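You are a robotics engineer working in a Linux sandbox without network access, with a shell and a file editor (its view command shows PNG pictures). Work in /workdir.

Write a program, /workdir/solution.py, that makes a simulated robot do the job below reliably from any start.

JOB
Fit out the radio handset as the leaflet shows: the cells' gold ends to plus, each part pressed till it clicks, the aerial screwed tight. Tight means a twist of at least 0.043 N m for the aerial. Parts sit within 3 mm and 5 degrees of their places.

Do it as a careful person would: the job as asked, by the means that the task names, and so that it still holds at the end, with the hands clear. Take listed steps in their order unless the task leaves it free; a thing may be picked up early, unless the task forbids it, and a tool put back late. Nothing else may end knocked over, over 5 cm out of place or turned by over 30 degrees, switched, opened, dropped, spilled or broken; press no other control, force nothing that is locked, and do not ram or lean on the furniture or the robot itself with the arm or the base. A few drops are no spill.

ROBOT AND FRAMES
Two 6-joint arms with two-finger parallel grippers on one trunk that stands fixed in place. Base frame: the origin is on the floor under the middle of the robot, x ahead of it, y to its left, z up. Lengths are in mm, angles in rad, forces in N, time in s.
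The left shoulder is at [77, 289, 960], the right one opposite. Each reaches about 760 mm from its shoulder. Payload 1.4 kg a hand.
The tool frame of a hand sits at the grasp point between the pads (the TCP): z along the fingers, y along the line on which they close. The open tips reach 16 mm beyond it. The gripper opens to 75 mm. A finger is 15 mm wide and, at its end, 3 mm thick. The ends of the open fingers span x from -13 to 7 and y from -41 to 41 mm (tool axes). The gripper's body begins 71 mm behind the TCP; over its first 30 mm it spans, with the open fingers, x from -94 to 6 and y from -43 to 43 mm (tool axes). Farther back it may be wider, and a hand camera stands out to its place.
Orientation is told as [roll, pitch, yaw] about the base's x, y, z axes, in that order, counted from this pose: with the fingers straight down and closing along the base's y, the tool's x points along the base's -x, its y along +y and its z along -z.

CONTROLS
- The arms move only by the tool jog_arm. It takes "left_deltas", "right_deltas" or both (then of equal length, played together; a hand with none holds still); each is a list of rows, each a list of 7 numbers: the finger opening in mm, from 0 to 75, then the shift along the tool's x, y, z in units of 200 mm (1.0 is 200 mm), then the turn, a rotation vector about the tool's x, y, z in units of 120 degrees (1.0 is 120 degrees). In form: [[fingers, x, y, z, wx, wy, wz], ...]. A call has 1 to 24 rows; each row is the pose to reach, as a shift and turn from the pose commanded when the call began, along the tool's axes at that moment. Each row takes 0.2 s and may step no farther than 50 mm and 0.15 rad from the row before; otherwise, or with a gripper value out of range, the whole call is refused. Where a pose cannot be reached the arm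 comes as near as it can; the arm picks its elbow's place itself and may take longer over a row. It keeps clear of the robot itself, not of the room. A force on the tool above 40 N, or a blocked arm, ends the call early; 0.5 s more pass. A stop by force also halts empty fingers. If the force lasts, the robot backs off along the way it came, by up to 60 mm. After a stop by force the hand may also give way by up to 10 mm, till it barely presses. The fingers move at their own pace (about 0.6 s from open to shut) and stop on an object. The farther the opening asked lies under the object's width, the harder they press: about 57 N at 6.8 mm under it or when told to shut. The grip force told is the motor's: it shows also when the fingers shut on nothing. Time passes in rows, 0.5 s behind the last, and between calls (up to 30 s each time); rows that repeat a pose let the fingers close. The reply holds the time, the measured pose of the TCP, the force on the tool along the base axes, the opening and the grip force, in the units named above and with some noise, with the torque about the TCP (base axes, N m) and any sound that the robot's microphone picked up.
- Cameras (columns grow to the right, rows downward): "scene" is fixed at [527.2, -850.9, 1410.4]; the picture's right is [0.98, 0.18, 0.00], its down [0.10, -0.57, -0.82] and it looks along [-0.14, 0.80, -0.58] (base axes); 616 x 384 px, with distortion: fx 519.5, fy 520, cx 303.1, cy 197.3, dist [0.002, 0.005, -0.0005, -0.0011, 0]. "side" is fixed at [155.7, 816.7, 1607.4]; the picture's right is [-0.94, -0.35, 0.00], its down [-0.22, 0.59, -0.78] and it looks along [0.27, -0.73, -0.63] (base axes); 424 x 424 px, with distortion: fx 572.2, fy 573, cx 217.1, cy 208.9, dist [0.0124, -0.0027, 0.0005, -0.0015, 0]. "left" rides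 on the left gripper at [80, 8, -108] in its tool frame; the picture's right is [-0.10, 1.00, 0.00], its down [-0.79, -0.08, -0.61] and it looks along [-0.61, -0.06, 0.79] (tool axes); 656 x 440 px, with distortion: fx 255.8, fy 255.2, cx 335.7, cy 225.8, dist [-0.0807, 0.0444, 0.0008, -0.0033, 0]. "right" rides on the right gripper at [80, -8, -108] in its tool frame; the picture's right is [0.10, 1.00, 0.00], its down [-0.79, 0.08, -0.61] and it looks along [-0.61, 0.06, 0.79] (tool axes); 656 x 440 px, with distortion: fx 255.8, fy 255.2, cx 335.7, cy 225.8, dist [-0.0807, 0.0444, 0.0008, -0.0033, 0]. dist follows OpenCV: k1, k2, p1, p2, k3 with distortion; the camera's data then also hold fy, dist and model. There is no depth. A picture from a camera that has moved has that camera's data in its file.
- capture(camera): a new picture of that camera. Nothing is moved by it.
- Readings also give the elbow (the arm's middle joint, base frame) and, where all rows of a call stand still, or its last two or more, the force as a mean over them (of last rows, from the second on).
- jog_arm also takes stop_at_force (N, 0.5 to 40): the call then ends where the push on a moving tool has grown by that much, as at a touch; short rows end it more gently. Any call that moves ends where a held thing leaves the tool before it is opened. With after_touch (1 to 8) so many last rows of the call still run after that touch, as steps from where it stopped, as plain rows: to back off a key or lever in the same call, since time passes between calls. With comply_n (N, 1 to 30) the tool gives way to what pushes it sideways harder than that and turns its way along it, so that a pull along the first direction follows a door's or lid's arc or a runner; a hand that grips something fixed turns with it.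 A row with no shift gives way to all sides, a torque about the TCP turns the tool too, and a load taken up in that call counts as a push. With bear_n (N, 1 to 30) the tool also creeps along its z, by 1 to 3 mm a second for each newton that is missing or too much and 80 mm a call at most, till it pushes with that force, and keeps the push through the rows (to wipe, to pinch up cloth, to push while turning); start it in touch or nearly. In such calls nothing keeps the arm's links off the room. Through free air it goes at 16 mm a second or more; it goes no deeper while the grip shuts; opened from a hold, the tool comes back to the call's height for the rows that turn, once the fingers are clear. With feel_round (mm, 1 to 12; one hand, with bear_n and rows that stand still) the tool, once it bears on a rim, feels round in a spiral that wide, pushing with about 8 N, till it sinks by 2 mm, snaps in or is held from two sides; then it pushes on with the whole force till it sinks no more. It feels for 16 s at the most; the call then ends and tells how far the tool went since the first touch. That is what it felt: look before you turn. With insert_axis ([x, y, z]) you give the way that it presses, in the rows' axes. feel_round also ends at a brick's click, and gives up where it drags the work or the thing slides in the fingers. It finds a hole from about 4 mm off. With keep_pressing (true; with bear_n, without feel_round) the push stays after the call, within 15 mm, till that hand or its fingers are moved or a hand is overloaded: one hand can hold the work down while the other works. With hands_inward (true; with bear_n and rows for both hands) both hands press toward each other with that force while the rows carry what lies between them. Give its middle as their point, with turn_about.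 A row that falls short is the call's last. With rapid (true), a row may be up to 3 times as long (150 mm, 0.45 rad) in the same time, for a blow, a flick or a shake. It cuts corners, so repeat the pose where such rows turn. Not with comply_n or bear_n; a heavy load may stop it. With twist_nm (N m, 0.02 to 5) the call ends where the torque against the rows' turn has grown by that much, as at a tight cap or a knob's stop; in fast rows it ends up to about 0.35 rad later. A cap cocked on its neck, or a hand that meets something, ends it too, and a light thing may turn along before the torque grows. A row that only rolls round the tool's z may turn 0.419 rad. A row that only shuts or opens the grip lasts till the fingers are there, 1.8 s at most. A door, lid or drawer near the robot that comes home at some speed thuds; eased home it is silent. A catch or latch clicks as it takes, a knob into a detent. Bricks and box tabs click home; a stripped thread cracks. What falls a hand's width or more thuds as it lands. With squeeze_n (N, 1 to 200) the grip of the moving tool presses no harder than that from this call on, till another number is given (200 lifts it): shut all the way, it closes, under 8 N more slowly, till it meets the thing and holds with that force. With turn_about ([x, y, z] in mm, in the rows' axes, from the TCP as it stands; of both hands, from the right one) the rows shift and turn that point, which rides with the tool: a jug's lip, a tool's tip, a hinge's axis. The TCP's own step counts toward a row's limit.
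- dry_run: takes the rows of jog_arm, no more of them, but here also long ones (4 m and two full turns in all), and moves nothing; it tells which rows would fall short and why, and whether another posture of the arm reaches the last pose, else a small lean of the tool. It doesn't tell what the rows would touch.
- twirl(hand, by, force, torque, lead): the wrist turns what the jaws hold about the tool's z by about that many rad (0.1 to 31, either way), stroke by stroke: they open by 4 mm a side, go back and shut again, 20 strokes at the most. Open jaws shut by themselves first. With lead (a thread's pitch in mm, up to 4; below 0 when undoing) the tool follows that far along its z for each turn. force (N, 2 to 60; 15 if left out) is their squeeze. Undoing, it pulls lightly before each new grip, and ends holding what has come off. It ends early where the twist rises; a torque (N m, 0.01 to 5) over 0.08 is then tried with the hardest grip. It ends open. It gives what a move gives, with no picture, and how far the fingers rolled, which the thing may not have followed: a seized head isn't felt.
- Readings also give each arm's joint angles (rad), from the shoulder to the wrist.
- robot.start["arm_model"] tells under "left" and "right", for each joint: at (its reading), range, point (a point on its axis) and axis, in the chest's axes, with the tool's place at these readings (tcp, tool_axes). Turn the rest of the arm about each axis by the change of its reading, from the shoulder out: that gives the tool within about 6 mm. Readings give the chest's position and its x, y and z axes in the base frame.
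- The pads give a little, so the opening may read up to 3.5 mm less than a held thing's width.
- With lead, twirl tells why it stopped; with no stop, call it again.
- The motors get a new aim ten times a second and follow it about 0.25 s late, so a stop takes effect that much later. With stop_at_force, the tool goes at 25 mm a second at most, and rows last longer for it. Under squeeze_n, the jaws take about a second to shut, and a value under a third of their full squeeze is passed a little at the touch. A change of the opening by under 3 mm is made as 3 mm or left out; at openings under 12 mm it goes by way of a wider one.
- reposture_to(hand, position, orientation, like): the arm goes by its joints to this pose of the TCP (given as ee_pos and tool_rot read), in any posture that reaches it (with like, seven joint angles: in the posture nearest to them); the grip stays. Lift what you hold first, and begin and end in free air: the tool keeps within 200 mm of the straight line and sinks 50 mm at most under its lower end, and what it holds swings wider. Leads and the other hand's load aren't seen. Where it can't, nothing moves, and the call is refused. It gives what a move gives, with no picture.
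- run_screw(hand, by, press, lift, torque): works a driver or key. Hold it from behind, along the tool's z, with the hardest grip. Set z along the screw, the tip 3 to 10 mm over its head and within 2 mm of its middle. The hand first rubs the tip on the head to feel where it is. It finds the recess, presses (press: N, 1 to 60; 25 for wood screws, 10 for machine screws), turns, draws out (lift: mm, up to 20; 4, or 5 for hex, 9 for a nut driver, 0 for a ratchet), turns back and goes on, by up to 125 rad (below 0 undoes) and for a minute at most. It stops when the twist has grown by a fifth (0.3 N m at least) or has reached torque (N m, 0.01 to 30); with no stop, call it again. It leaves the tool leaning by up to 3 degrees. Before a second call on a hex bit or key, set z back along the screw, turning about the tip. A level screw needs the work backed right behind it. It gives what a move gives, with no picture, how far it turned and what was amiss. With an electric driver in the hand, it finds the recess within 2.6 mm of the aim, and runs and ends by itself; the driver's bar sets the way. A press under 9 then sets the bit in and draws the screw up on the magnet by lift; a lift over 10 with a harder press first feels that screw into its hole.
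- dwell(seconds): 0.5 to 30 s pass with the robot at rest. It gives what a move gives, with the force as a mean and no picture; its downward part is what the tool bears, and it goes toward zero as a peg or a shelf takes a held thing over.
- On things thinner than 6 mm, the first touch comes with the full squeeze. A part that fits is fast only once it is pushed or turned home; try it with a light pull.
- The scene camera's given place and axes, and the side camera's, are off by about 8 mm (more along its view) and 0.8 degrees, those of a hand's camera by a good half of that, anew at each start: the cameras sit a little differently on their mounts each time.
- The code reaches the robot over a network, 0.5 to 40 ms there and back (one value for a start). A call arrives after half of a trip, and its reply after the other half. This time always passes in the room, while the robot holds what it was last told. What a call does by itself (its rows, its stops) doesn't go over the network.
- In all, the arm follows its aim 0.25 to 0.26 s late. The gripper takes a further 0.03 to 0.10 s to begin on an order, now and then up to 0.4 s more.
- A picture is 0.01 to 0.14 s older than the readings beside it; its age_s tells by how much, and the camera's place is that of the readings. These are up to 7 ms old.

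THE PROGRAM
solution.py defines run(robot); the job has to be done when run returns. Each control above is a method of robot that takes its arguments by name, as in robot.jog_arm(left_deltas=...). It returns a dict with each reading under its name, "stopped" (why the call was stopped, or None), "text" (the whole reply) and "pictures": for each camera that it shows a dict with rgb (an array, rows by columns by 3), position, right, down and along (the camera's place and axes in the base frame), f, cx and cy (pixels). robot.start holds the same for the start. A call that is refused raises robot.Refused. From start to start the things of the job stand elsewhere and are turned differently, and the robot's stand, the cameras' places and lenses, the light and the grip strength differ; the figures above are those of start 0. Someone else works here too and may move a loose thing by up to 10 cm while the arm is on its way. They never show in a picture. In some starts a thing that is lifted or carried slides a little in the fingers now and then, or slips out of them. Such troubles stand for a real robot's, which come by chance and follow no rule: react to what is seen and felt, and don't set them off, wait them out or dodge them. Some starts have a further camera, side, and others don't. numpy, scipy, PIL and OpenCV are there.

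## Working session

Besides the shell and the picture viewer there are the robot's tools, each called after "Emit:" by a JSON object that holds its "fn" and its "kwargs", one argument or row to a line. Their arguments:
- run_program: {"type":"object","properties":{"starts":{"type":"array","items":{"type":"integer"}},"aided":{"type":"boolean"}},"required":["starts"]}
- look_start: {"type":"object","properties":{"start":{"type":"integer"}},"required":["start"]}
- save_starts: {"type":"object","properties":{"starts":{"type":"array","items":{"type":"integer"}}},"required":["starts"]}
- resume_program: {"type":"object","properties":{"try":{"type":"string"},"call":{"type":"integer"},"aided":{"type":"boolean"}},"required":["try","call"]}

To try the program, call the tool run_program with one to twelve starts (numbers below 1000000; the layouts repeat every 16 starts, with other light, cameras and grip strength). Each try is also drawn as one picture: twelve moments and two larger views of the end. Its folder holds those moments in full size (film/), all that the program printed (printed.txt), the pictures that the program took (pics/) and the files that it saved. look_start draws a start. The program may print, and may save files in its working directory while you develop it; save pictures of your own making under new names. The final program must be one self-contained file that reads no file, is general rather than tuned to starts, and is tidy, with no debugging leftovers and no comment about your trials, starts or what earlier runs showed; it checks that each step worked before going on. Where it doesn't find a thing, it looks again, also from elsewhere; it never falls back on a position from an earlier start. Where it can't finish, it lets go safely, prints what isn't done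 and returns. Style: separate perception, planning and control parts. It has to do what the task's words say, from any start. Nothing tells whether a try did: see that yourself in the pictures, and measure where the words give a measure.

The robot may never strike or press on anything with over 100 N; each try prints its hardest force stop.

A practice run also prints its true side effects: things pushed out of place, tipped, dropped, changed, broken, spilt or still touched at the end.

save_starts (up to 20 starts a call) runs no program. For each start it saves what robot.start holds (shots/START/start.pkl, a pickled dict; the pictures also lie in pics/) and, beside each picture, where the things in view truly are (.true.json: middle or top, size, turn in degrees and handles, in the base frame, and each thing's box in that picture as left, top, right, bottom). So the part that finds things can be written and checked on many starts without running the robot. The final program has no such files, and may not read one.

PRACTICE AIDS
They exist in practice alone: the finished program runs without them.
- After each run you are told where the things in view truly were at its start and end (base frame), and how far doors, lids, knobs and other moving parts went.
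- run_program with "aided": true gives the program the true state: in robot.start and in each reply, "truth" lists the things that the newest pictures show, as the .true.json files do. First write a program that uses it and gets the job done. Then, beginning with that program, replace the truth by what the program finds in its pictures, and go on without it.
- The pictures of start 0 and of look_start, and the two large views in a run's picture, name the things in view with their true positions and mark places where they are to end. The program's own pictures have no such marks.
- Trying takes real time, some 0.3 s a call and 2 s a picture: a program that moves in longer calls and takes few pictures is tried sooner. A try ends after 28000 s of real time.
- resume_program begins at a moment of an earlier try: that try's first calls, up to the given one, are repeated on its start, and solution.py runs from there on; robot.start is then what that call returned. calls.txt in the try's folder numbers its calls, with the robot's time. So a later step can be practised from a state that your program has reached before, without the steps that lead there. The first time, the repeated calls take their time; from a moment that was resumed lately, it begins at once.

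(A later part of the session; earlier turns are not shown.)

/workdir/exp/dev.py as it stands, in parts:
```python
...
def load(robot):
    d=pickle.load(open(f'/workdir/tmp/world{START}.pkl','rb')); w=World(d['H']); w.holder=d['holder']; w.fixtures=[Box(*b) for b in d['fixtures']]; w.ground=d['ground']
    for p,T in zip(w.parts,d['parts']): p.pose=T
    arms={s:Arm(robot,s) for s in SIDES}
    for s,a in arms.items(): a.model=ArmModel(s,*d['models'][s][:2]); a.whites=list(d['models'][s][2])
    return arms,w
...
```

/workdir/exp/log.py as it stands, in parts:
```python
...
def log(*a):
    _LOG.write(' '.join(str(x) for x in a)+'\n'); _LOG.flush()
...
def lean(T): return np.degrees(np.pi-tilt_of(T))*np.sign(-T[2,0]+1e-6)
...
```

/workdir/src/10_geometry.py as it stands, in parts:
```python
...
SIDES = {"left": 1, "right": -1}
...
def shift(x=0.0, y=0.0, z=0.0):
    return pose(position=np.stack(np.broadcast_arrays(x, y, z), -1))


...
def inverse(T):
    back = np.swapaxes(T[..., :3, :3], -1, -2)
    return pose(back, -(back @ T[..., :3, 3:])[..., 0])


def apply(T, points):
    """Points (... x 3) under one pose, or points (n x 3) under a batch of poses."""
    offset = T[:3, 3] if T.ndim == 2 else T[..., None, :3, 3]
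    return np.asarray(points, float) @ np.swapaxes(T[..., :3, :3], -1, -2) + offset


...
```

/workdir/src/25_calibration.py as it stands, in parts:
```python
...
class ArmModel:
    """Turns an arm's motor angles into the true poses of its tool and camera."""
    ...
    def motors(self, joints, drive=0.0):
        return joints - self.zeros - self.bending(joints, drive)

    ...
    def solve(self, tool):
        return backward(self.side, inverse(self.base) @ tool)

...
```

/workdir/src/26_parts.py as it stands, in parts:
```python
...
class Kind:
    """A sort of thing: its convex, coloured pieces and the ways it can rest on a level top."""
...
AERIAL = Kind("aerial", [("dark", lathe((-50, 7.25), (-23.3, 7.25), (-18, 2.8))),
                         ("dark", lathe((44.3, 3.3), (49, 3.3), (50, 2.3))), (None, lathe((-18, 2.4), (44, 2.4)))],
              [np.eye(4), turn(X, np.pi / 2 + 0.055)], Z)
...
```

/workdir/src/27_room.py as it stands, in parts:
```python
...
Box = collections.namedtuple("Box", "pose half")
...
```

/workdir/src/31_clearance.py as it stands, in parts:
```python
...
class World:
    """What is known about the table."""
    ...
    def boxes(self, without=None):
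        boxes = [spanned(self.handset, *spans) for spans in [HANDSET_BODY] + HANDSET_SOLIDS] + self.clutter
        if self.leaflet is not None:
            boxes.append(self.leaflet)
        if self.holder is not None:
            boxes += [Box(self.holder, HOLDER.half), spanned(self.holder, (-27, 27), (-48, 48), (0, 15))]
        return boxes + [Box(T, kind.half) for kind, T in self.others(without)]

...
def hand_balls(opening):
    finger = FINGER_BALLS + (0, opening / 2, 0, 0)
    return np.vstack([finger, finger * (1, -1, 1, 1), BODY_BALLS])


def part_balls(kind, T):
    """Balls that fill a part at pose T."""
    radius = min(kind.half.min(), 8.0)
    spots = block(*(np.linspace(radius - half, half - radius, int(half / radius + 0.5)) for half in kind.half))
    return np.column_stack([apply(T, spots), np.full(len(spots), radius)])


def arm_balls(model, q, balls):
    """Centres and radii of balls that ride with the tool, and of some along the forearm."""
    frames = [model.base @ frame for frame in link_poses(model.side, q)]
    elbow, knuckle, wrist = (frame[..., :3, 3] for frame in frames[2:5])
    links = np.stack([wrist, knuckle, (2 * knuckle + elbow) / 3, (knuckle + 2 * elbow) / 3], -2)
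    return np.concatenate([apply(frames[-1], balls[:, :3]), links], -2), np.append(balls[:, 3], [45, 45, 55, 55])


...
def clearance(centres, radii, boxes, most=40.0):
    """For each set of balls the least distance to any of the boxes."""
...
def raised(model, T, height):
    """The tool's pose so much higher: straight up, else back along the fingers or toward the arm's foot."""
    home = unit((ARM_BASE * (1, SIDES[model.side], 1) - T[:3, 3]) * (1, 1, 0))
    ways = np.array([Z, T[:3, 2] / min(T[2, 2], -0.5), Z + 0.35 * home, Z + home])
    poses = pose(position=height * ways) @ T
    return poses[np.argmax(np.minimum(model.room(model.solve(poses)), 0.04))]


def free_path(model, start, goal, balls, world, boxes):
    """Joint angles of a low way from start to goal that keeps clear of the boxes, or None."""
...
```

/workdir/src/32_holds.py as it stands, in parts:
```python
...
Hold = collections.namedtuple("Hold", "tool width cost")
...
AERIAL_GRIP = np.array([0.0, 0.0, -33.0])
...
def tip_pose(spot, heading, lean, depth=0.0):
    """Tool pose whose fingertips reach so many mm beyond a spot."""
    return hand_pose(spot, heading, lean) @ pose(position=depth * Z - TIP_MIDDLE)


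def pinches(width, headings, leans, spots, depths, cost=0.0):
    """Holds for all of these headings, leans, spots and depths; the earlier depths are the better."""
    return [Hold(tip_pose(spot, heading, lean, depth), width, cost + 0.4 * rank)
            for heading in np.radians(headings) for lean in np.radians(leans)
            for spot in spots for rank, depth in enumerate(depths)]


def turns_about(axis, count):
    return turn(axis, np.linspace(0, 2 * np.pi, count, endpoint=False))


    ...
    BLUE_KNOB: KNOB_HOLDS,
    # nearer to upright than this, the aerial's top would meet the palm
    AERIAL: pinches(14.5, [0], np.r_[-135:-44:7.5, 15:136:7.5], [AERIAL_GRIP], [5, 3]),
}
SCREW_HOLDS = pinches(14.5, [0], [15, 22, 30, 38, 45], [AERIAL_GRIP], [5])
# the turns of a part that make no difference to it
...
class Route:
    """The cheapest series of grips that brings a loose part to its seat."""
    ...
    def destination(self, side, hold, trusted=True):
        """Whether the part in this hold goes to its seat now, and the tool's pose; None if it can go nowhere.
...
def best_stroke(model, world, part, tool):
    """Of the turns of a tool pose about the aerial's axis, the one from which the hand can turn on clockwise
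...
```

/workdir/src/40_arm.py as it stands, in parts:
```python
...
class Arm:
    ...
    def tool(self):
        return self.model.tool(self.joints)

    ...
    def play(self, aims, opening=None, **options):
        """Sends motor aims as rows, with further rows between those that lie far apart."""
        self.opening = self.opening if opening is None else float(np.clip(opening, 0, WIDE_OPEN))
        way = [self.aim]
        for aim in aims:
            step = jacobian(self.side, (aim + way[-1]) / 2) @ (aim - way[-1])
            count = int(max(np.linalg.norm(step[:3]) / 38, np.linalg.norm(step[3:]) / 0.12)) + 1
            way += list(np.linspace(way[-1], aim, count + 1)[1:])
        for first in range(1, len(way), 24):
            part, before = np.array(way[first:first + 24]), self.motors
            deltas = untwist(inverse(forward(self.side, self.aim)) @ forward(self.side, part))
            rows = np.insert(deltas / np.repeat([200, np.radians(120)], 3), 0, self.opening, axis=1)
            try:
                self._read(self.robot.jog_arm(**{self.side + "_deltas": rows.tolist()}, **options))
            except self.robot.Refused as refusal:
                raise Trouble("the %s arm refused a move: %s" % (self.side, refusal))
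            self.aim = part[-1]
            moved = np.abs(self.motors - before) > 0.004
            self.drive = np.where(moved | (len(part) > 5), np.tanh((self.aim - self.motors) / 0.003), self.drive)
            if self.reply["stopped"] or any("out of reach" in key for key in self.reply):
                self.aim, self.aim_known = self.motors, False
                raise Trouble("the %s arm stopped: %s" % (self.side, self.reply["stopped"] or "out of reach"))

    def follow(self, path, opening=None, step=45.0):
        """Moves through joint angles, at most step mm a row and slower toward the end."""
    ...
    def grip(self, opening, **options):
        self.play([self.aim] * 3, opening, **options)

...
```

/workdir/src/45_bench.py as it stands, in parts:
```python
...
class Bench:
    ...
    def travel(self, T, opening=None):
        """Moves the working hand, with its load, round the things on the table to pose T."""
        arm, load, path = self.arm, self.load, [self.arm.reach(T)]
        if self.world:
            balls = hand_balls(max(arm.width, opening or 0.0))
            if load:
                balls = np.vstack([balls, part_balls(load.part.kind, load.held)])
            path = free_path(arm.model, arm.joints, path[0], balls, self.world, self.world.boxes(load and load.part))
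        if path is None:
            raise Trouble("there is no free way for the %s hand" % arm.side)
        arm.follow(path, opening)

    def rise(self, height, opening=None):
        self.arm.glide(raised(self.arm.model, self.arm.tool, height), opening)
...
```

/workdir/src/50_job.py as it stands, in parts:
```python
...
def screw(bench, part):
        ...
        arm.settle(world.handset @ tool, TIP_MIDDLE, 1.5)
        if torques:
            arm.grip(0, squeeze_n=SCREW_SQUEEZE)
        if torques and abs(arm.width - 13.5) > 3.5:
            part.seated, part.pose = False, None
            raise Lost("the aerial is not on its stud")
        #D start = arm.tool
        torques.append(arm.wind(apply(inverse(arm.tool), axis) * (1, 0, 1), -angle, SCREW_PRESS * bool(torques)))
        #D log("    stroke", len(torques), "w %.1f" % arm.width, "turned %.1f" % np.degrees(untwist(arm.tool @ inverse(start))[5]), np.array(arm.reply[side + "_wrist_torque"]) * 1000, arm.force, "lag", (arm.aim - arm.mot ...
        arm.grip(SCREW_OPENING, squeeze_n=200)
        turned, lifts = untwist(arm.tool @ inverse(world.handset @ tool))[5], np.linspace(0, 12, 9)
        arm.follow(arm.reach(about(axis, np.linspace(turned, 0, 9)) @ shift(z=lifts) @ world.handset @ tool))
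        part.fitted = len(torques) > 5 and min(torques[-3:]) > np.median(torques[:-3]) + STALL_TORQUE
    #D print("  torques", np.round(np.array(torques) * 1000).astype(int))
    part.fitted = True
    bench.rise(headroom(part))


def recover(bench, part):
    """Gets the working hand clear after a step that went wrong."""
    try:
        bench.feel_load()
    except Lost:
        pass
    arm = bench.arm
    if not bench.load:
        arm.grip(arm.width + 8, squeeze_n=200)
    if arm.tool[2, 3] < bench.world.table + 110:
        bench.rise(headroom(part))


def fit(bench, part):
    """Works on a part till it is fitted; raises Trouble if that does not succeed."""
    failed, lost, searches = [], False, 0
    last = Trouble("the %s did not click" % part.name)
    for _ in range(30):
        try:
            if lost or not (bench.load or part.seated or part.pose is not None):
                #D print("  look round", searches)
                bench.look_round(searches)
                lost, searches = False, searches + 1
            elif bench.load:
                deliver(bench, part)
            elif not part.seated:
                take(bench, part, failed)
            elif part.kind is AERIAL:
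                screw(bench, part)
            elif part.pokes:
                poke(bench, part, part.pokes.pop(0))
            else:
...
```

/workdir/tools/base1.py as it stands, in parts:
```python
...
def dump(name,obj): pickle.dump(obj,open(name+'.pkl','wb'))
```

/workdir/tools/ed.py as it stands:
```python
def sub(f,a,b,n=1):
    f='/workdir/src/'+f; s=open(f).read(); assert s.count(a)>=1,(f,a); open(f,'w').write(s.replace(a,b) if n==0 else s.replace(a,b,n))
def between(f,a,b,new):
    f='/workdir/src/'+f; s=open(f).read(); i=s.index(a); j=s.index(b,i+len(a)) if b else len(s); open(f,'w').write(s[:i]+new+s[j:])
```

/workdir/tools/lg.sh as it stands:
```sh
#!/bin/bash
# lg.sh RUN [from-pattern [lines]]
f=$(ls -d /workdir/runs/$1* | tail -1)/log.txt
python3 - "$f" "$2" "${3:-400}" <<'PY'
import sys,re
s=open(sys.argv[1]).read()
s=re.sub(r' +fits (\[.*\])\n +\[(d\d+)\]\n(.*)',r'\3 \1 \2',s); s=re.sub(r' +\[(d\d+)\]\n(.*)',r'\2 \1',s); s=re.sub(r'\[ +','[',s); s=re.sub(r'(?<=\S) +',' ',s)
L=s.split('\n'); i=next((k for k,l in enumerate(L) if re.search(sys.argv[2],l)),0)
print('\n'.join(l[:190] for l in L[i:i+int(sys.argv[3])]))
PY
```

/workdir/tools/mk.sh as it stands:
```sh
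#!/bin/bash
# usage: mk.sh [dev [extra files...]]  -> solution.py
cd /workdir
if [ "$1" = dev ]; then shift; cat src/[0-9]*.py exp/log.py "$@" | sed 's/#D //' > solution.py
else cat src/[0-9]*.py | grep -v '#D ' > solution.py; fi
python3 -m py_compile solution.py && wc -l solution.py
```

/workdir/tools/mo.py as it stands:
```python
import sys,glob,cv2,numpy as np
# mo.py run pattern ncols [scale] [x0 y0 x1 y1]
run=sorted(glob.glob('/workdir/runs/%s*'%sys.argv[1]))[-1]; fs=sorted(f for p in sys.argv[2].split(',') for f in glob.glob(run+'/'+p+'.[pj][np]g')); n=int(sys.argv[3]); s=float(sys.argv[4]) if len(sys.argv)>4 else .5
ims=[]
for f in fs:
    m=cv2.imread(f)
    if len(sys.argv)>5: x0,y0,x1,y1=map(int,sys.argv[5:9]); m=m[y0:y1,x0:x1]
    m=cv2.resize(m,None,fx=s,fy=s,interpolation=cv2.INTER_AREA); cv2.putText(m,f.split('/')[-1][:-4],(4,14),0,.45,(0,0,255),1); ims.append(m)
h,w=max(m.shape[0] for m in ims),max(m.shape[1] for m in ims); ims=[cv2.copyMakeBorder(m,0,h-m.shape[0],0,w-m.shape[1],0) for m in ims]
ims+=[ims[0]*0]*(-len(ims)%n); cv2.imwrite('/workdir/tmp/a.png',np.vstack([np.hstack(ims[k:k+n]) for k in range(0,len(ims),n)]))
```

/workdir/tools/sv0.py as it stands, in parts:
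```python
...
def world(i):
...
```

```bash
cd /workdir && tools/lg.sh 032_start2 'take aerial' 60 | grep -v 'held False' | cut -c1-170; echo ======; tools/lg.sh 032_start3 'take aerial' 45 | grep -v 'held False' | cut -c1-170; echo =====;  tools/lg.sh 032_start4 'take aerial' 22 | cut -c1-170
```

```text
  take aerial right cost 9.2 lean 45 skew 0.0 opening 34 [696.5 -166.3 794.2]
    part [0.4 -0.9 -0.5 -0.1 -0.1 -0.3] d048
    part [-0.2 1.1 0.7 -0.0 -0.0 0.0] d049
    width 13.5 of 14.5 [-1.8 -1.8 -0.5 0.2 -0.6 0.2]
  deliver aerial seat lean 46 [456.7 -110.6 797.7]
    handset moved [0.5 0.2 0.2 -0.3 -0.1 -0.0]
    held None [0.0 0.0 0.0] [0.0 0.0 0.0] w 13.5 [0.0, -0.15, -0.15, -0.15] d052
    handset moved [0.3 0.1 0.0 0.4 -0.0 -0.1]
    trimmed [0.1 0.3 8.7 -0.1 -0.2 -0.1] [0.1 -0.3 0.6] w 13.5 
    lowered [-0.1 0.8 5.7 0.0 -0.2 -0.1] [0.8 0.1 1.7] w 13.5 
    sunk [-0.6 1.3 3.0 0.1 -0.1 0.1] [-1.4 -1.6 7.6] w 13.5 
    try 0 0 height 3.0
  screw right angle 97 lean 15
    handset moved [-2.0 -0.9 -0.4 -0.1 0.2 -0.5]
    handset moved [1.1 1.1 0.0 -0.1 -0.1 -0.1]
     T ('radio ha', [476.0, -79.0, 767.0], 149.0, 0) ('aerial', [455.0, -113.0, 827.0], -111.0, 0)
    stroke 1 w 27.4 turned -97.3 [80.0 -20.0 70.0] [-4.7 -2.7 1.5] lag [5.1 28.5 -21.3 18.6 11.9 19.0] off [3.1 1.5 20.0] 
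    handset moved [-0.2 -0.5 0.3 -0.1 -0.1 0.1]
     T ('radio ha', [476.0, -79.0, 767.0], 149.0, 0) ('aerial', [455.0, -113.0, 827.0], -103.0, 0)
    stroke 2 w 13.9 turned -97.0 [-50.0 210.0 70.0] [-3.6 -2.7 4.3] lag [4.2 49.9 -12.9 31.2 15.4 22.7] off [4.9 0.8 18.9] 
    handset moved [-0.2 0.0 -0.2 0.1 -0.0 0.5]
     T ('radio ha', [476.0, -79.0, 767.0], 149.0, 0) ('aerial', [456.0, -113.0, 827.0], -142.0, 0)
    stroke 3 w 13.9 turned -97.4 [20.0 -210.0 50.0] [-5.2 -2.8 5.3] lag [4.6 46.2 -5.0 23.2 13.8 14.4] off [3.0 0.3 18.8] 
    handset moved [-0.7 -0.4 -0.0 -0.1 0.1 0.2]
     T ('radio ha', [477.0, -79.0, 767.0], 149.0, 0) ('aerial', [457.0, -113.0, 827.0], -172.0, 0)
    stroke 4 w 13.9 turned -97.2 [-10.0 -60.0 40.0] [-3.7 -3.1 5.2] lag [4.0 49.7 -9.6 27.8 11.9 19.4] off [3.9 0.6 18.8] 
    handset moved [-0.2 -0.5 0.1 -0.0 -0.1 0.3]
     T ('radio ha', [478.0, -79.0, 767.0], 150.0, 0) ('aerial', [457.0, -113.0, 827.0], 157.0, 0)
    stroke 5 w 13.9 turned -97.4 [40.0 -10.0 40.0] [-3.9 -2.7 5.5] lag [3.6 47.5 -6.0 25.2 5.9 13.9] off [3.5 0.4 18.7] 
    handset moved [-0.4 -0.3 0.1 -0.0 0.0 0.2]
     T ('radio ha', [478.0, -78.0, 767.0], 150.0, 0) ('aerial', [458.0, -113.0, 827.0], 118.0, 0)
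    stroke 6 w 13.9 turned -97.5 [40.0 -60.0 40.0] [-3.7 -2.5 6.6] lag [3.6 46.0 -1.4 19.6 6.4 11.3] off [4.5 0.2 18.5] 
    handset moved [-0.1 -0.5 -0.2 0.0 -0.0 0.4]
     T ('radio ha', [479.0, -78.0, 767.0], 150.0, 0) ('aerial', [459.0, -113.0, 827.0], 74.0, 0)
    stroke 7 w 13.5 turned -97.5 [-20.0 -50.0 50.0] [-4.4 -2.6 5.5] lag [4.2 49.9 -8.9 27.2 12.8 13.0] off [4.7 0.2 18.4] 
    handset moved [-0.3 -0.5 0.1 -0.0 -0.1 0.4]
     T ('radio ha', [479.0, -78.0, 767.0], 151.0, 0) ('aerial', [459.0, -113.0, 827.0], 34.0, 0)
    stroke 8 w 13.9 turned -97.5 [-40.0 20.0 70.0] [-4.3 -2.3 6.0] lag [5.0 46.1 -1.4 21.2 6.9 13.4] off [4.7 0.4 18.2] 
    handset moved [-0.1 -0.2 -0.3 0.0 -0.0 0.2]
     T ('radio ha', [479.0, -78.0, 767.0], 151.0, 0) ('aerial', [460.0, -113.0, 827.0], -4.0, 0)
  TROUBLE the right arm stopped: stopped in row 8 (right hand): the force on the tool passed its limit at 40 N (the readings are from after the stop); the commanded pose 
  screw right angle 97 lean 15
    handset moved [0.7 -0.9 -0.7 0.1 0.0 -0.2]
    handset moved [-1.3 1.3 0.8 0.0 0.0 0.0]
     T ('radio ha', [479.0, -78.0, 767.0], 151.0, 0) ('aerial', [460.0, -113.0, 827.0], -3.0, 0)
    stroke 1 w 27.7 turned -97.6 [70.0 -30.0 60.0] [-5.5 -3.2 1.6] lag [2.6 34.1 -23.5 16.6 13.2 14.6] off [5.2 1.7 19.5] 
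    handset moved [0.2 -0.2 0.0 0.1 -0.0 0.3]
     T ('radio ha', [479.0, -78.0, 767.0], 151.0, 0) ('aerial', [460.0, -113.0, 827.0], -11.0, 0)
  TROUBLE the right arm stopped: stopped in row 8 (right hand): the force on the tool passed its limit at 40 N (the readings are from after the stop); the commanded pose 
  screw right angle 97 lean 15
    handset moved [-0.4 0.0 -1.0 0.1 0.1 -0.3]
    handset moved [0.2 -0.1 1.2 -0.5 -0.0 -0.1]
     T ('radio ha', [480.0, -78.0, 767.0], 151.0, 0) ('aerial', [460.0, -113.0, 827.0], -10.0, 0)
    stroke 1 w 27.7 turned -97.6 [60.0 -120.0 30.0] [-5.7 -3.2 1.5] lag [6.2 27.8 -12.6 -0.4 14.2 13.5] off [4.5 2.8 19.1] 
    handset moved [0.3 -0.2 0.0 0.2 0.0 0.2]
     T ('radio ha', [480.0, -78.0, 767.0], 151.0, 0) ('aerial', [460.0, -113.0, 827.0], -32.0, 0)
    stroke 2 w 13.9 turned -97.3 [-60.0 -110.0 20.0] [-4.3 -2.4 6.2] lag [6.2 47.3 -1.0 20.0 9.8 16.0] off [3.3 0.4 18.1] 
    handset moved [-0.4 -0.3 0.1 -0.0 -0.0 0.2]
======
  take aerial left cost 2.9 lean 30 skew 0.0 opening 34 [527.4 -39.6 797.3]
    part [-0.5 -0.6 0.6 -0.1 0.2 2.2] d052
    part [0.2 0.6 0.2 0.0 0.0 -0.2] d053
    width 13.5 of 14.5 [-1.4 -0.8 -1.0 -0.4 -0.1 0.1]
  deliver aerial seat lean 30 [480.8 152.3 804.9]
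    handset moved [0.8 0.1 0.0 -0.2 -0.2 0.2]
    handset moved [-0.6 0.3 -0.1 0.1 0.2 -0.2]
    trimmed [0.2 -0.8 9.2 0.2 -0.1 0.3] [-0.3 0.1 0.4] w 13.5 
    lowered [-0.6 -0.7 3.7 0.5 0.3 0.1] [-0.8 1.4 1.7] w 13.5 
    sunk [-0.8 -0.1 3.2 0.4 0.4 0.2] [-1.9 1.0 5.7] w 13.5 
    try 0 0 height 3.2
  screw left angle 97 lean 15
    handset moved [-0.2 0.2 -0.3 0.1 -0.1 0.5]
    handset moved [-0.5 -0.3 0.3 -0.1 0.0 -0.0]
     T ('radio ha', [483.0, 114.0, 767.0], 10.0, 0) ('aerial', [476.0, 154.0, 827.0], -117.0, 0)
    stroke 1 w 27.5 turned -97.7 [10.0 -50.0 30.0] [-6.2 1.4 1.3] lag [-7.0 26.5 -17.2 11.2 -12.9 -13.7] off [1.8 2.5 20.0] 
    handset moved [0.3 0.5 0.2 -0.0 -0.0 0.2]
     T ('radio ha', [483.0, 114.0, 767.0], 10.0, 0) ('aerial', [476.0, 154.0, 827.0], -112.0, 0)
    stroke 2 w 13.8 turned -97.2 [-310.0 -630.0 50.0] [-7.4 3.1 4.5] lag [-3.3 44.5 -0.4 16.0 -18.9 -21.6] off [1.3 1.1 19.4] 
    handset moved [0.2 -0.1 0.1 0.0 0.1 -0.3]
     T ('radio ha', [483.0, 115.0, 767.0], 9.0, 0) ('aerial', [477.0, 154.0, 827.0], -160.0, 0)
    stroke 3 w 13.8 turned -97.0 [-290.0 -510.0 50.0] [-6.2 2.5 4.8] lag [-1.1 45.7 -2.8 18.4 -15.3 -21.6] off [0.7 0.6 19.4] 
    handset moved [0.2 0.5 -0.1 -0.0 -0.0 -0.3]
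     T ('radio ha', [483.0, 115.0, 767.0], 9.0, 0) ('aerial', [477.0, 154.0, 827.0], 152.0, 0)
    stroke 4 w 13.8 turned -97.3 [10.0 -50.0 60.0] [-5.0 1.3 5.3] lag [-2.0 48.1 -6.3 20.4 -18.0 -19.2] off [0.8 1.1 19.2] 
    handset moved [0.1 0.1 -0.1 0.0 -0.1 -0.2]
     T ('radio ha', [483.0, 115.0, 767.0], 9.0, 0) ('aerial', [477.0, 154.0, 827.0], 103.0, 0)
    stroke 5 w 13.8 turned -97.4 [-90.0 -200.0 70.0] [-5.0 1.8 5.6] lag [-2.5 46.9 -3.0 17.5 -18.3 -16.5] off [-0.2 0.5 19.3] 
    handset moved [0.4 0.1 0.3 0.0 0.0 -0.2]
     T ('radio ha', [483.0, 115.0, 767.0], 9.0, 0) ('aerial', [477.0, 155.0, 827.0], 57.0, 0)
    stroke 6 w 13.5 turned -97.4 [70.0 -120.0 70.0] [-5.9 1.3 5.4] lag [0.3 48.3 -4.8 18.5 -11.6 -15.6] off [2.6 0.6 19.0] 
    handset moved [0.2 0.3 0.1 -0.0 -0.1 0.0]
     T ('radio ha', [483.0, 115.0, 767.0], 9.0, 0) ('aerial', [477.0, 155.0, 827.0], 15.0, 0)
    stroke 7 w 13.8 turned -97.1 [60.0 -200.0 50.0] [-6.2 1.3 5.4] lag [0.0 45.8 0.7 12.3 -9.3 -20.8] off [2.9 1.4 18.7] 
    handset moved [0.0 -0.2 -0.3 0.0 0.0 -0.1]
     T ('radio ha', [484.0, 115.0, 767.0], 9.0, 0) ('aerial', [478.0, 155.0, 827.0], -31.0, 0)
  TROUBLE the left arm stopped: stopped in row 10 (left hand): the force on the tool passed its limit at 40 N (the readings are from after the stop); the commanded pose i
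  screw left angle 97 lean 15
    handset moved [0.1 1.1 -0.9 0.1 0.2 0.2]
    handset moved [-0.2 -1.3 1.1 -0.1 -0.1 -0.2]
     T ('radio ha', [484.0, 115.0, 767.0], 9.0, 0) ('aerial', [478.0, 155.0, 827.0], -27.0, 0)
  TROUBLE the left arm stopped: stopped in row 10 (left hand): the force on the tool passed its limit at 40 N (the readings are from after the stop); the commanded pose i
=====
  take aerial right cost 2.3 lean 23 skew 0.0 opening 34 [520.6 -189.5 799.6]
    part [1.1 -0.8 0.6 -0.1 0.1 -2.9] d045
    part [-0.4 -0.4 0.1 0.0 0.0 0.0] d046
    width 13.3 of 14.5 [-0.7 -0.2 -0.3 -0.1 -0.1 0.1]
    held False [-0.0 -0.0 -0.2] [-0.1 0.4 0.0] w 13.6 [1.0, 0.84, 0.84, 0.84] d047
  deliver aerial seat lean 23 [466.2 33.1 806.5]
  TROUBLE the aerial slipped out of the fingers clock 693.2
  look round 0
  found aerial []
  look round 1
  found aerial []
  look round 2
  found aerial []
  look round 3
  found aerial []
  look round 4
  found aerial []
  look round 5
  found aerial []
Stopped: the aerial slipped out of the fingers
Not fitted: aerial
```

```bash
cd /workdir && grep -n -m3 -B3 -A1 'out of reach' runs/032_start1/calls.txt | cut -c1-600; grep -n ' 84[0-9]\.' runs/032_start1/calls.txt | cut -c1-300 | head; for s in 1 2 3 4; do grep -h 'try\|TROUBLE\|FITTED' runs/032_start$s/log.txt | grep -v aerial | awk '/try/{n++} /FITTED/{printf "%s %s:%d  ", $2,$3,n; n=0}'; echo; done
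```

```text
401:401 840.1 s jog_arm
402:402 845.5 s jog_arm
403:403 847.2 s jog_arm
404:404 848.4 s jog_arm
405:405 849.1 s reposture_to
first cell:0  second cell:0  cover clock:1  crystal clock:2  red knob:1  blue knob:1  
first cell:0  second cell:0  cover clock:1  crystal clock:1  red knob:1  blue knob:3  
first cell:0  second cell:0  cover clock:1  crystal clock:7  red knob:1  blue knob:1  
first cell:0  second cell:0  cover clock:1  crystal clock:1  red knob:1  blue knob:1  
```

```bash
cd /workdir && ls runs/032_start4 | head -20; ls runs/032_start4/film; ls runs/032_start4/pics | tail -60 | tr '\n' ' '; grep -n ' 6[6-9][0-9]\.' runs/032_start4/calls.txt | tr '\n' ' '
```

```text
calls.txt
d001_part.jpg
d001_part.pkl
d002_part.jpg
d002_part.pkl
d003_part.jpg
d003_part.pkl
d004_part.jpg
d004_part.pkl
d005_held.jpg
d005_held.pkl
d006_held.jpg
d006_held.pkl
d007_held.jpg
d007_held.pkl
d008_part.jpg
d008_part.pkl
d009_part.jpg
d009_part.pkl
d010_held.jpg
00_0s.png
01_41s.png
02_98s.png
03_140s.png
04_229s.png
05_357s.png
06_501s.png
07_765s.png
08_900s.png
09_1057s.png
10_1311s.png
11_1482s.png
721_left.json 721_left.png 724_left.json 724_left.png 728_left.json 728_left.png 730_left.json 730_left.png 732_left.json 732_left.png 734_left.json 734_left.png 736_left.json 736_left.png 738_left.json 738_left.png 743_right.json 743_right.png 745_right.json 745_right.png 747_right.json 747_right.png 749_right.json 749_right.png 751_right.json 751_right.png 753_right.json 753_right.png 759_right.json 759_right.png 761_right.json 761_right.png 763_right.json 763_right.png 765_right.json 765_right.png 767_right.json 767_right.png 769_right.json 769_right.png 771_right.json 771_right.png 773_right.json 773_right.png 779_left.json 779_left.png 781_left.json 781_left.png 783_left.json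 783_left.png 785_left.json 785_left.png 787_left.json 787_left.png 789_left.json 789_left.png 792_left.json 792_left.png 794_left.json 794_left.png 346:346 660.0 s jog_arm 347:347 665.5 s jog_arm 348:348 666.2 s jog_arm 349:349 670.6 s jog_arm 350:350 670.6 s capture 351:351 673.6 s jog_arm 352:352 676.2 s jog_arm 353:353 678.7 s jog_arm 354:354 681.3 s jog_arm 355:355 683.8 s jog_arm 356:356 683.9 s capture 357:357 685.2 s jog_arm 358:358 687.6 s jog_arm 359:359 687.6 s capture 360:360 693.2 s jog_arm 361:361 693.2 s capture 362:362 694.6 s jog_arm 363:363 698.1 s jog_arm 
```

View /workdir/runs/032_start4/film.png

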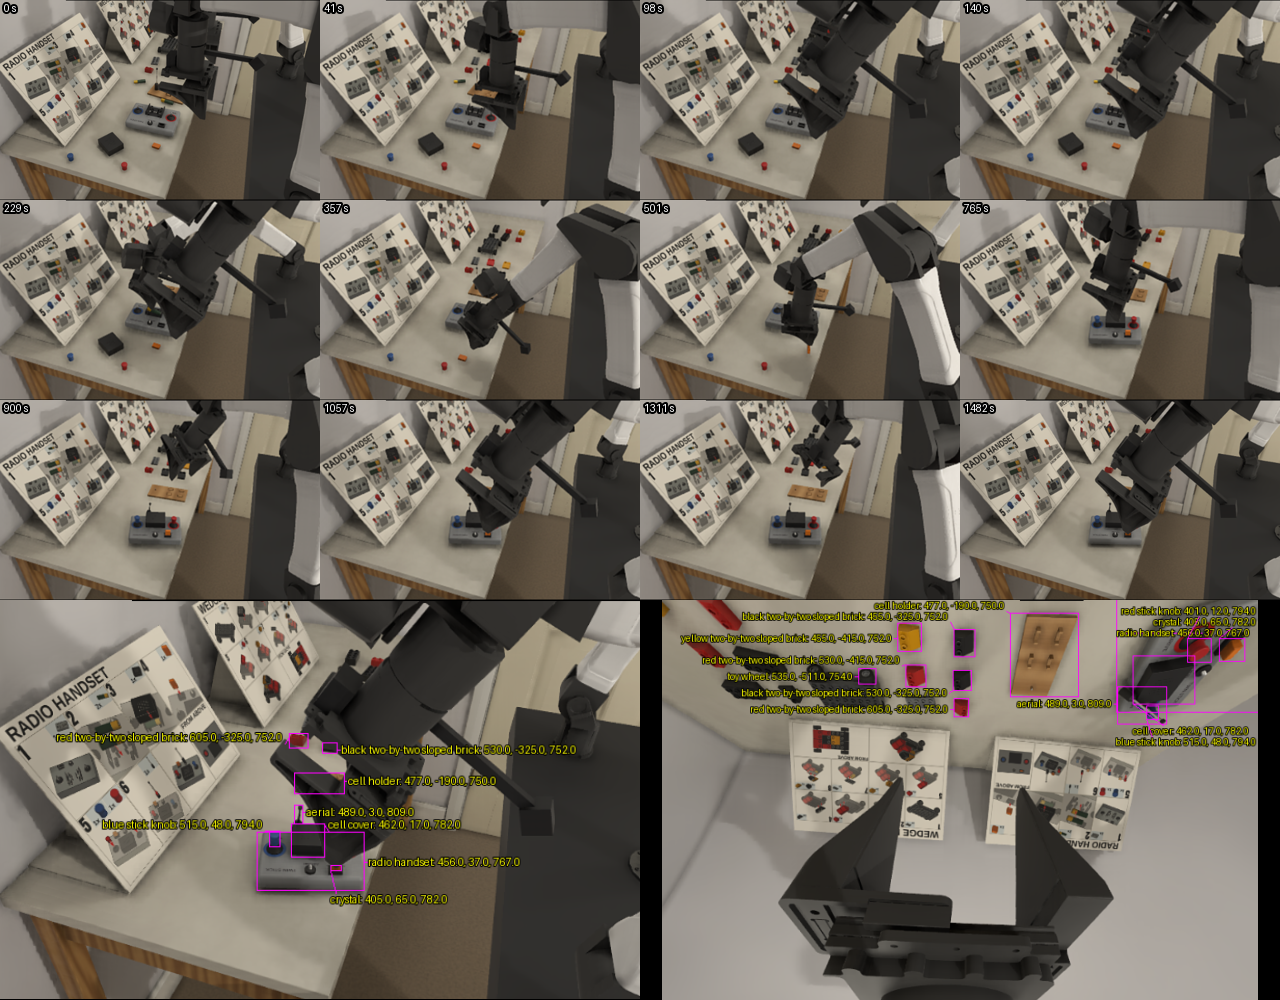

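```bash
cd /workdir && tools/lg.sh 032_start4 '' 400 | grep -v 'held False\|^    part\|trimmed\|lowered\|sunk' | cut -c1-150 | awk '!/handset moved/ || ($3 ~ /[0-9][0-9]\./)' | head -70; python3 tools/mo.py 032_start4 'd04[5-8]*' 2 0.5
```

```text
calibrated 20 misfit 0.96 [467.9 -3.6 741.7] 2.598172672821463 [True, True]
  found cell [([454.0, -124.0, 748.0], 0.88), ([604.0, -214.0, 748.0], 0.83)]
  found cover [([557.0, 149.0, 753.0], 0.97)]
  found crystal [([421.0, 102.0, 746.0], 0.99)]
  found red knob [([481.0, 213.0, 752.0], 1.0)]
  found blue knob [([646.0, 237.0, 752.0], 1.0)]
  found aerial [([518.0, -184.0, 800.0], 0.99)]
  take first cell right cost 7.5 lean 11 skew 0.3 opening 41 [454.0 -123.8 748.4]
    width 12.6 of 14.0 [0.3 -4.2 0.8 0.8 -0.3 -0.1]
  take first cell right cost 4.5 lean -11 skew 0.0 opening 34 [452.1 -125.5 749.6]
    width 12.6 of 14.0 [-0.8 -0.9 -0.2 0.1 -0.2 0.7]
  deliver first cell seat lean 16 [465.7 -9.5 802.7]
    in -1 [4.2 0.3 5.5 -0.1 -0.1 0.1] [0.0 0.3 1.6] w 12.6 
    3.5 [0.4 -0.6 1.3 0.1 -0.4 -0.0] [6.0 4.0 1.5] w 12.6 
    -2.0 [0.3 -0.6 0.9 0.3 -0.7 -0.1] [6.6 2.6 2.3] w 12.6 
  poke first cell right 0.0 lean 15
    8 [0.8 2.6 3.1] [3.0 3.0 8.6] 
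    14 [0.5 2.7 -1.1] [0.6 -0.3 10.7] snap
FITTED first cell clock 241.1
  take second cell right cost 2.2 lean 22 skew 0.0 opening 34 [604.1 -214.2 748.3]
    width 12.6 of 14.0 [-0.5 -0.3 0.5 -0.2 0.1 -0.1]
  deliver second cell seat lean 9 [469.0 -38.9 801.4]
    in 1 [-2.8 -0.1 5.6 0.2 0.0 -0.1] [-0.6 0.4 1.4] w 12.6 
    3.5 [1.0 -0.9 3.6 -0.1 0.3 0.0] [-8.2 -2.9 0.6] w 12.6 
    -2.0 [-0.5 -0.8 0.3 -0.3 1.0 0.1] [-7.5 -4.6 0.5] w 12.6 
  poke second cell right 0.0 lean 8
    8 [1.3 1.1 2.6] [2.9 2.9 7.3] 
    14 [0.6 1.1 0.6] [-2.4 -0.5 11.8] 
    20 [-0.8 1.3 -4.7] [-2.5 -1.6 17.5] snap
FITTED second cell clock 296.6
  take cover left cost 1.7 lean 23 skew 0.0 opening 74 [556.9 148.8 752.9]
    width 53.2 of 53.8 [0.0 -0.1 1.4 0.1 0.2 0.1]
  deliver cover seat lean 22 [469.3 -26.8 797.4]
    try 0 0 height 0.8
    10 [-1.1 -0.9 -1.5 0.1 1.1 -0.3] [0.5 -1.1 7.5] w 53.2 
    16 [-3.3 -0.7 -4.1 0.2 1.5 -0.3] [-3.1 3.1 13.5] w 53.2 
    22 [-3.9 -0.3 -6.7 0.4 1.7 -0.4] [-1.1 0.5 20.1] w 53.2 snap
FITTED cover clock 348.9
  take crystal left cost 11.2 lean 37 skew 0.0 opening 36 [420.9 102.1 745.5]
  TROUBLE the crystal is not where it was clock 361.2
  look round 0
  found crystal [([444.0, 161.0, 746.0], 1.0)]
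  found red knob [([481.0, 213.0, 752.0], 1.0)]
  found blue knob [([646.0, 237.0, 752.0], 1.0)]
  found aerial [([521.0, -190.0, 800.0], 1.0)]
  take crystal right cost 11.7 lean 45 skew 0.0 opening 36 [444.4 161.5 745.6]
    width 14.7 of 16.0 [-1.9 0.7 -0.5 -0.4 -0.1 0.1]
  deliver crystal relay lean -44 [462.4 -16.4 821.8]
  take crystal right cost 1.5 lean 15 skew 0.0 opening 36 [470.8 -24.5 806.2]
    width 14.7 of 16.0 [0.7 -0.6 0.6 0.4 0.0 0.1]
  deliver crystal relay lean 14 [378.1 109.3 771.0]
  take crystal left cost 1.1 lean 8 skew 0.0 opening 36 [377.8 108.8 753.7]
    width 15.0 of 16.0 [1.3 0.4 0.8 -0.2 0.1 -1.0]
  deliver crystal seat lean 6 [428.4 36.6 802.1]
    try 0 0 height 0.8
    10 [-1.4 -1.1 -0.7 1.0 0.7 0.0] [1.7 -1.6 9.2] w 15.0 
    16 [-2.1 -1.3 -3.0 1.0 0.7 0.0] [-1.0 1.4 12.9] w 15.0 snap
FITTED crystal clock 548.2
  take red knob left cost 1.2 lean -0 skew 0.0 opening 38 [481.1 213.2 751.7]
    width 16.1 of 17.5 [-2.3 -0.0 -0.4 0.1 -0.1 0.1]
  deliver red knob seat lean -0 [408.4 -17.4 813.4]
    try 0 0 height 0.4
    10 [-0.8 0.2 -1.0 0.2 0.9 0.0] [1.7 -1.6 8.6] w 16.1 
    16 [-1.7 -0.3 -2.7 0.2 1.0 0.0] [0.7 -1.1 13.9] w 16.1 
    22 [-2.4 -0.9 -5.6 0.2 1.1 -0.1] [-1.1 1.3 18.6] w 16.1 snap
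FITTED red knob clock 587.8
  take blue knob left cost 2.3 lean 30 skew 0.0 opening 38 [645.9 236.8 751.7]
    width 16.1 of 17.5 [1.8 -0.2 -1.4 -0.1 -0.0 0.0]
  deliver blue knob seat lean 30 [525.4 -7.8 811.8]
    try 0 0 height 3.7
```

View /workdir/tmp/a.png

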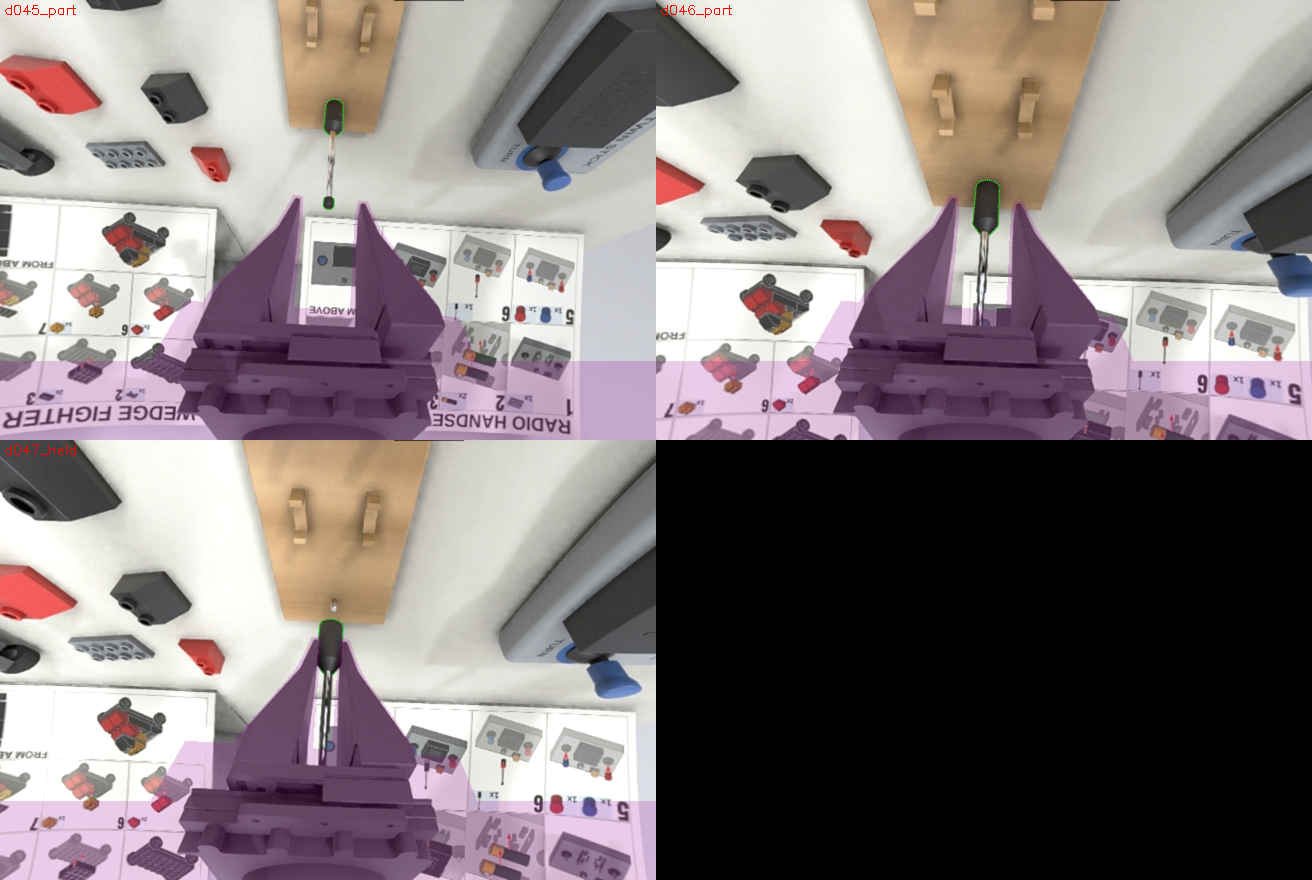

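```bash
cd /workdir && cat >> exp/log.py <<'EOF'
import io
class _P(pickle.Pickler):
    def persistent_id(s,o):
        if isinstance(o,Kind): return ('k',o.name)
        if isinstance(o,type) and globals().get(o.__name__) is o and o.__module__==Kind.__module__: return ('c',o.__name__)
        if isinstance(o,Counted): return ('r',0)
        if o is X or o is Y or o is Z: return ('a',int(o.argmax()))
class _U(pickle.Unpickler):
    robot=None
    def persistent_load(s,p):
        if p[0]=='k': return next(k for k in globals().values() if isinstance(k,Kind) and k.name==p[1])
        return globals()[p[1]] if p[0]=='c' else (X,Y,Z)[p[1]] if p[0]=='a' else s.robot
class Counted:
    n=0
    def __init__(s,r): s.r=r; s.start=r.start; s.Refused=r.Refused
    def __getattr__(s,k):
        f=getattr(s.r,k)
        def call(**a):
            Counted.n+=1; return f(**a)
        return call
def save_state(bench,tag=''):
    keep={s:a.reply for s,a in bench.arms.items()}
    for a in bench.arms.values(): a.reply={k:v for k,v in a.reply.items() if k not in('pictures','truth')}
    _P(open('s%04d.pkl'%Counted.n,'wb')).dump(bench); log('  @%d'%Counted.n,tag)
    for s,a in bench.arms.items(): a.reply=keep[s]
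def load_state(f,robot=None):
    u=_U(open(f,'rb')); u.robot=robot; return u.load()
_run=run
def run(robot):
    if 'RESUME' not in globals(): return _run(Counted(robot))
    robot=Counted(robot); Counted.n=RESUME[1]
    b=load_state('/workdir/runs/%s/s%04d.pkl'%RESUME,robot)
    if 'hook' in globals() and hook(b): return
    globals()['Bench']=lambda r:b; b.get_ready=lambda:None
    _save=save_state
    def save(bench,tag=''):
        del b.get_ready; k=globals()['Bench']; globals()['Bench']=type(b); _save(bench,tag); globals()['Bench']=k; b.get_ready=lambda:None
    globals()['save_state']=save
    _run(robot)
EOF
cat > tools/rs.sh <<'EOF'
#!/bin/bash
# rs.sh TRY CALL [extra] -> dev build that resumes
cd /workdir; echo "RESUME=('$1',$2)" > tmp/resume.py; shift; shift; tools/mk.sh dev tmp/resume.py "$@"
EOF
chmod +x tools/rs.sh
cat > tools/st.py <<'EOF'
import glob,os,sys
os.chdir('/workdir/tmp')
exec(''.join(open(f).read() for f in sorted(glob.glob('/workdir/src/[0-9]*.py')))+open('/workdir/exp/log.py').read())
print=_print
def state(run,n=None):
    d=sorted(glob.glob(f'/workdir/runs/{run}*'))[-1]
    return load_state(sorted(glob.glob(d+'/s0*.pkl'))[0] if n is None else d+'/s%04d.pkl'%n)
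def sv(name,im): cv2.imwrite('/workdir/tmp/%s.png'%name,im[...,::-1])
EOF
cat > /tmp/e.py <<'EOF'
exec(open('/workdir/tools/ed.py').read())
sub('50_job.py','''    for _ in range(30):
        try:
''','''    for _ in range(30):
        if part.fitted:
            #D print("FITTED", part.name, "clock", bench.arm.reply["clock"])
            return
        #D save_state(bench)
        try:
''')
sub('50_job.py','''            recover(bench, part)
        if part.fitted:
            #D print("FITTED", part.name, "clock", bench.arm.reply["clock"])
            return
''','''            recover(bench, part)
''')
sub('45_bench.py','''        arm.follow(path, opening)

    def rise''','''        #D if self.world: log("      path", path_report(self, path, balls))
        arm.follow(path, opening)

    def rise''')
sub('40_arm.py','''                self.aim, self.aim_known = self.motors, False
                raise''','''                #D log("   STOP", np.round(part * 1000).astype(int).tolist(), self.motors * 1000, {k: v for k, v in self.reply.items() if "reach" in k})
                self.aim, self.aim_known = self.motors, False
                raise''')
EOF
python3 /tmp/e.py; cat >> exp/log.py <<'EOF'
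def path_report(b,path,balls):
    q=np.vstack([b.arm.joints,path]); q=np.vstack([np.linspace(a,c,12) for a,c in zip(q,q[1:])]); c,r=arm_balls(b.arm.model,q,balls)
    g=clearance(c,r,b.world.boxes(b.load and b.load.part)); return 'gaps %d %d %d | %d'%(g[0],g.min(),g[-1],g[12:24].min())
EOF
python3 - <<'EOF'
exec(open('/workdir/tools/st.py').read())
d=pickle.load(open('/workdir/runs/032_start4/world.pkl','rb')); w=World(d['H']); w.holder=d['holder']; w.leaflet=Box(*d['leaflet']); w.clutter=[Box(*b) for b in d['clutter']]
M={s:ArmModel(s,*d['models'][s][:2]) for s in SIDES}; w.ground=d['ground']
for p,T in zip(w.parts,d['parts']): p.pose=T; p.seated=p.kind is not AERIAL
p=w.parts[-1]; r=Route(M,w,p); g=r.grip(); m=M[g.side]; print(g.side,lean(g.tool)); _,T=r.destination(g.side,g.hold); T,ang,_=best_stroke(m,w,p,T); print(T[:3,3],ang)
balls=np.vstack([hand_balls(14),part_balls(p.kind,inverse(g.hold.tool))])
a=m.solve(raised(m,g.tool,35)); path=free_path(m,a,m.solve(raised(m,shift(z=8)@T,35)),balls,w,w.boxes(p))
q=np.vstack([a,path]); q=np.vstack([np.linspace(a,c,12) for a,c in zip(q,q[1:]) if np.abs(a-c).max()>1e-6]); c,rr=arm_balls(m,q,balls); gp=clearance(c,rr,w.boxes(p))
for k in range(len(q)): print(np.degrees(q[k]),apply(m.tool(q[k])@inverse(g.hold.tool),(0,0,-50)),'%.1f'%gp[k])
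EOF
```

```text
right 22.455855967862558
[465.9  32.2 806.3] 1.7016960206944711
[ 15.4  42.3  87.2  31.6 100.3  27.3] [ 518.3 -184.2  784.6] 24.5
[ 15.4  42.1  87.0  31.9 100.3  27.3] [ 518.4 -184.2  786.4] 26.3
[ 15.4  42.0  86.8  32.2 100.3  27.3] [ 518.4 -184.2  788.2] 28.1
[ 15.4  41.8  86.7  32.6 100.3  27.3] [ 518.4 -184.2  790.0] 29.9
[ 15.4  41.6  86.5  32.9 100.3  27.3] [ 518.4 -184.2  791.9] 31.7
[ 15.4  41.5  86.3  33.2 100.3  27.3] [ 518.5 -184.2  793.7] 33.6
[ 15.4  41.3  86.2  33.6 100.3  27.3] [ 518.5 -184.2  795.5] 35.4
[ 15.4  41.1  86.0  33.9 100.3  27.3] [ 518.4 -184.2  797.3] 37.2
[ 15.4  41.0  85.8  34.2 100.3  27.3] [ 518.4 -184.2  799.1] 39.0
[ 15.4  40.8  85.7  34.5 100.3  27.3] [ 518.4 -184.2  801.0] 40.0
[ 15.4  40.7  85.5  34.9 100.3  27.3] [ 518.4 -184.2  802.8] 40.0
[ 15.4  40.5  85.3  35.2 100.3  27.3] [ 518.3 -184.2  804.6] 40.0
[ 15.4  40.5  85.3  35.2 100.3  27.3] [ 518.3 -184.2  804.6] 40.0
[17.4 41.9 82.3 37.2 97.7 20.5] [ 516.0 -164.7  805.8] 40.0
[19.3 43.4 79.4 39.2 95.2 13.6] [ 513.2 -145.4  807.2] 40.0
[21.3 44.8 76.4 41.2 92.6  6.7] [ 510.2 -126.2  808.6] 40.0
[23.3 46.2 73.4 43.2 90.0 -0.1] [ 506.8 -106.9  810.0] 40.0
[25.2 47.7 70.4 45.2 87.5 -7.0] [503.0 -87.5 811.5] 37.3
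[ 27.2  49.1  67.4  47.2  84.9 -13.8] [498.8 -67.8 813.0] 24.0
[ 29.2  50.5  64.4  49.2  82.4 -20.7] [493.9 -47.7 814.4] 20.2
[ 31.1  52.0  61.4  51.2  79.8 -27.6] [488.4 -27.3 815.9] 21.7
[ 33.1  53.4  58.4  53.2  77.2 -34.4] [482.0  -6.5 817.4] 23.2
[ 35.1  54.8  55.4  55.2  74.7 -41.3] [474.6  14.8 819.0] 27.1
[ 37.0  56.3  52.5  57.2  72.1 -48.1] [466.1  36.4 820.7] 37.0
```

```bash
cd /workdir && ls runs/032_start4/pics/*.png | xargs -n1 basename | tr '\n' ' ' | cut -c1-1500; grep -c capture runs/032_start4/calls.txt; cat > /tmp/x.py <<'EOF'
import glob
EOF
```

```text
000_left.png 000_right.png 000_scene.png 000_side.png 009_right.png 011_right.png 013_right.png 016_right.png 018_right.png 020_right.png 027_left.png 029_left.png 032_left.png 034_left.png 036_left.png 039_left.png 044_left.png 046_left.png 049_left.png 052_left.png 054_left.png 057_left.png 059_left.png 063_left.png 072_right.png 075_right.png 077_right.png 080_right.png 084_right.png 086_right.png 089_right.png 091_right.png 096_right.png 099_right.png 105_right.png 111_right.png 114_right.png 116_right.png 120_right.png 130_right.png 145_right.png 149_right.png 153_right.png 155_right.png 159_right.png 168_right.png 185_left.png 190_left.png 194_left.png 196_left.png 199_left.png 212_left.png 215_left.png 217_left.png 223_left.png 225_left.png 227_left.png 230_left.png 232_left.png 234_left.png 239_right.png 241_right.png 244_right.png 246_right.png 248_right.png 250_right.png 254_right.png 259_right.png 262_right.png 265_right.png 275_right.png 278_right.png 282_right.png 284_right.png 296_left.png 300_left.png 303_left.png 306_left.png 310_left.png 326_left.png 329_left.png 333_left.png 335_left.png 339_left.png 354_left.png 359_left.png 362_left.png 364_left.png 371_left.png 374_left.png 395_right.png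 401_right.png 405_right.png 407_right.png 412_right.png 414_right.png 416_right.png 418_right.png 420_right.png 422_right.png 428_left.png 430_left.png 432_left.png 434_left.png 436_left.png 438_left.png 442_left.png 444_left.png 446_left.png 448_left.png 450_left.png 452
242
```

View /workdir/runs/032_start4/pics/407_right.png

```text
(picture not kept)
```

```bash
cd /workdir && cat > /tmp/e.py <<'EOF'
exec(open('/workdir/tools/ed.py').read())
sub('32_holds.py','''def turns_about(''','''def aerial_pinches(leans, spare=0.0):
    """Holds on the aerial's base, as deep as they may be if its top is to stay so many mm more off the palm."""
    depths = np.minimum(5.0, 74 - spare - (AERIAL.half[2] - AERIAL_GRIP[2]) * np.cos(np.radians(leans)))
    return [Hold(tip_pose(AERIAL_GRIP, 0.0, lean, depth), 14.5, 0.1 * (5 - depth))
            for lean, depth in zip(np.radians(leans), depths)]


def turns_about(''')
sub('32_holds.py','''    # nearer to upright than this, the aerial's top would meet the palm
    AERIAL: pinches(14.5, [0], np.r_[-135:-44:7.5, 15:136:7.5], [AERIAL_GRIP], [5, 3]),
}
SCREW_HOLDS = pinches(14.5, [0], [15, 22, 30, 38, 45], [AERIAL_GRIP], [5])''','''    AERIAL: aerial_pinches(np.r_[-135:-44:7.5, 22.5:136:7.5]),
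}
SCREW_HOLDS = aerial_pinches([28, 34, 40, 46], 2.0)''')
sub('50_job.py','''"lag", (arm.aim - arm.motors) * 1000,''','''"q", np.degrees(arm.motors[2:4]), "lag", np.round((arm.aim - arm.motors) * 1000).astype(int),''')
EOF
python3 /tmp/e.py; tools/mk.sh dev
```

```text
2268 solution.py
```

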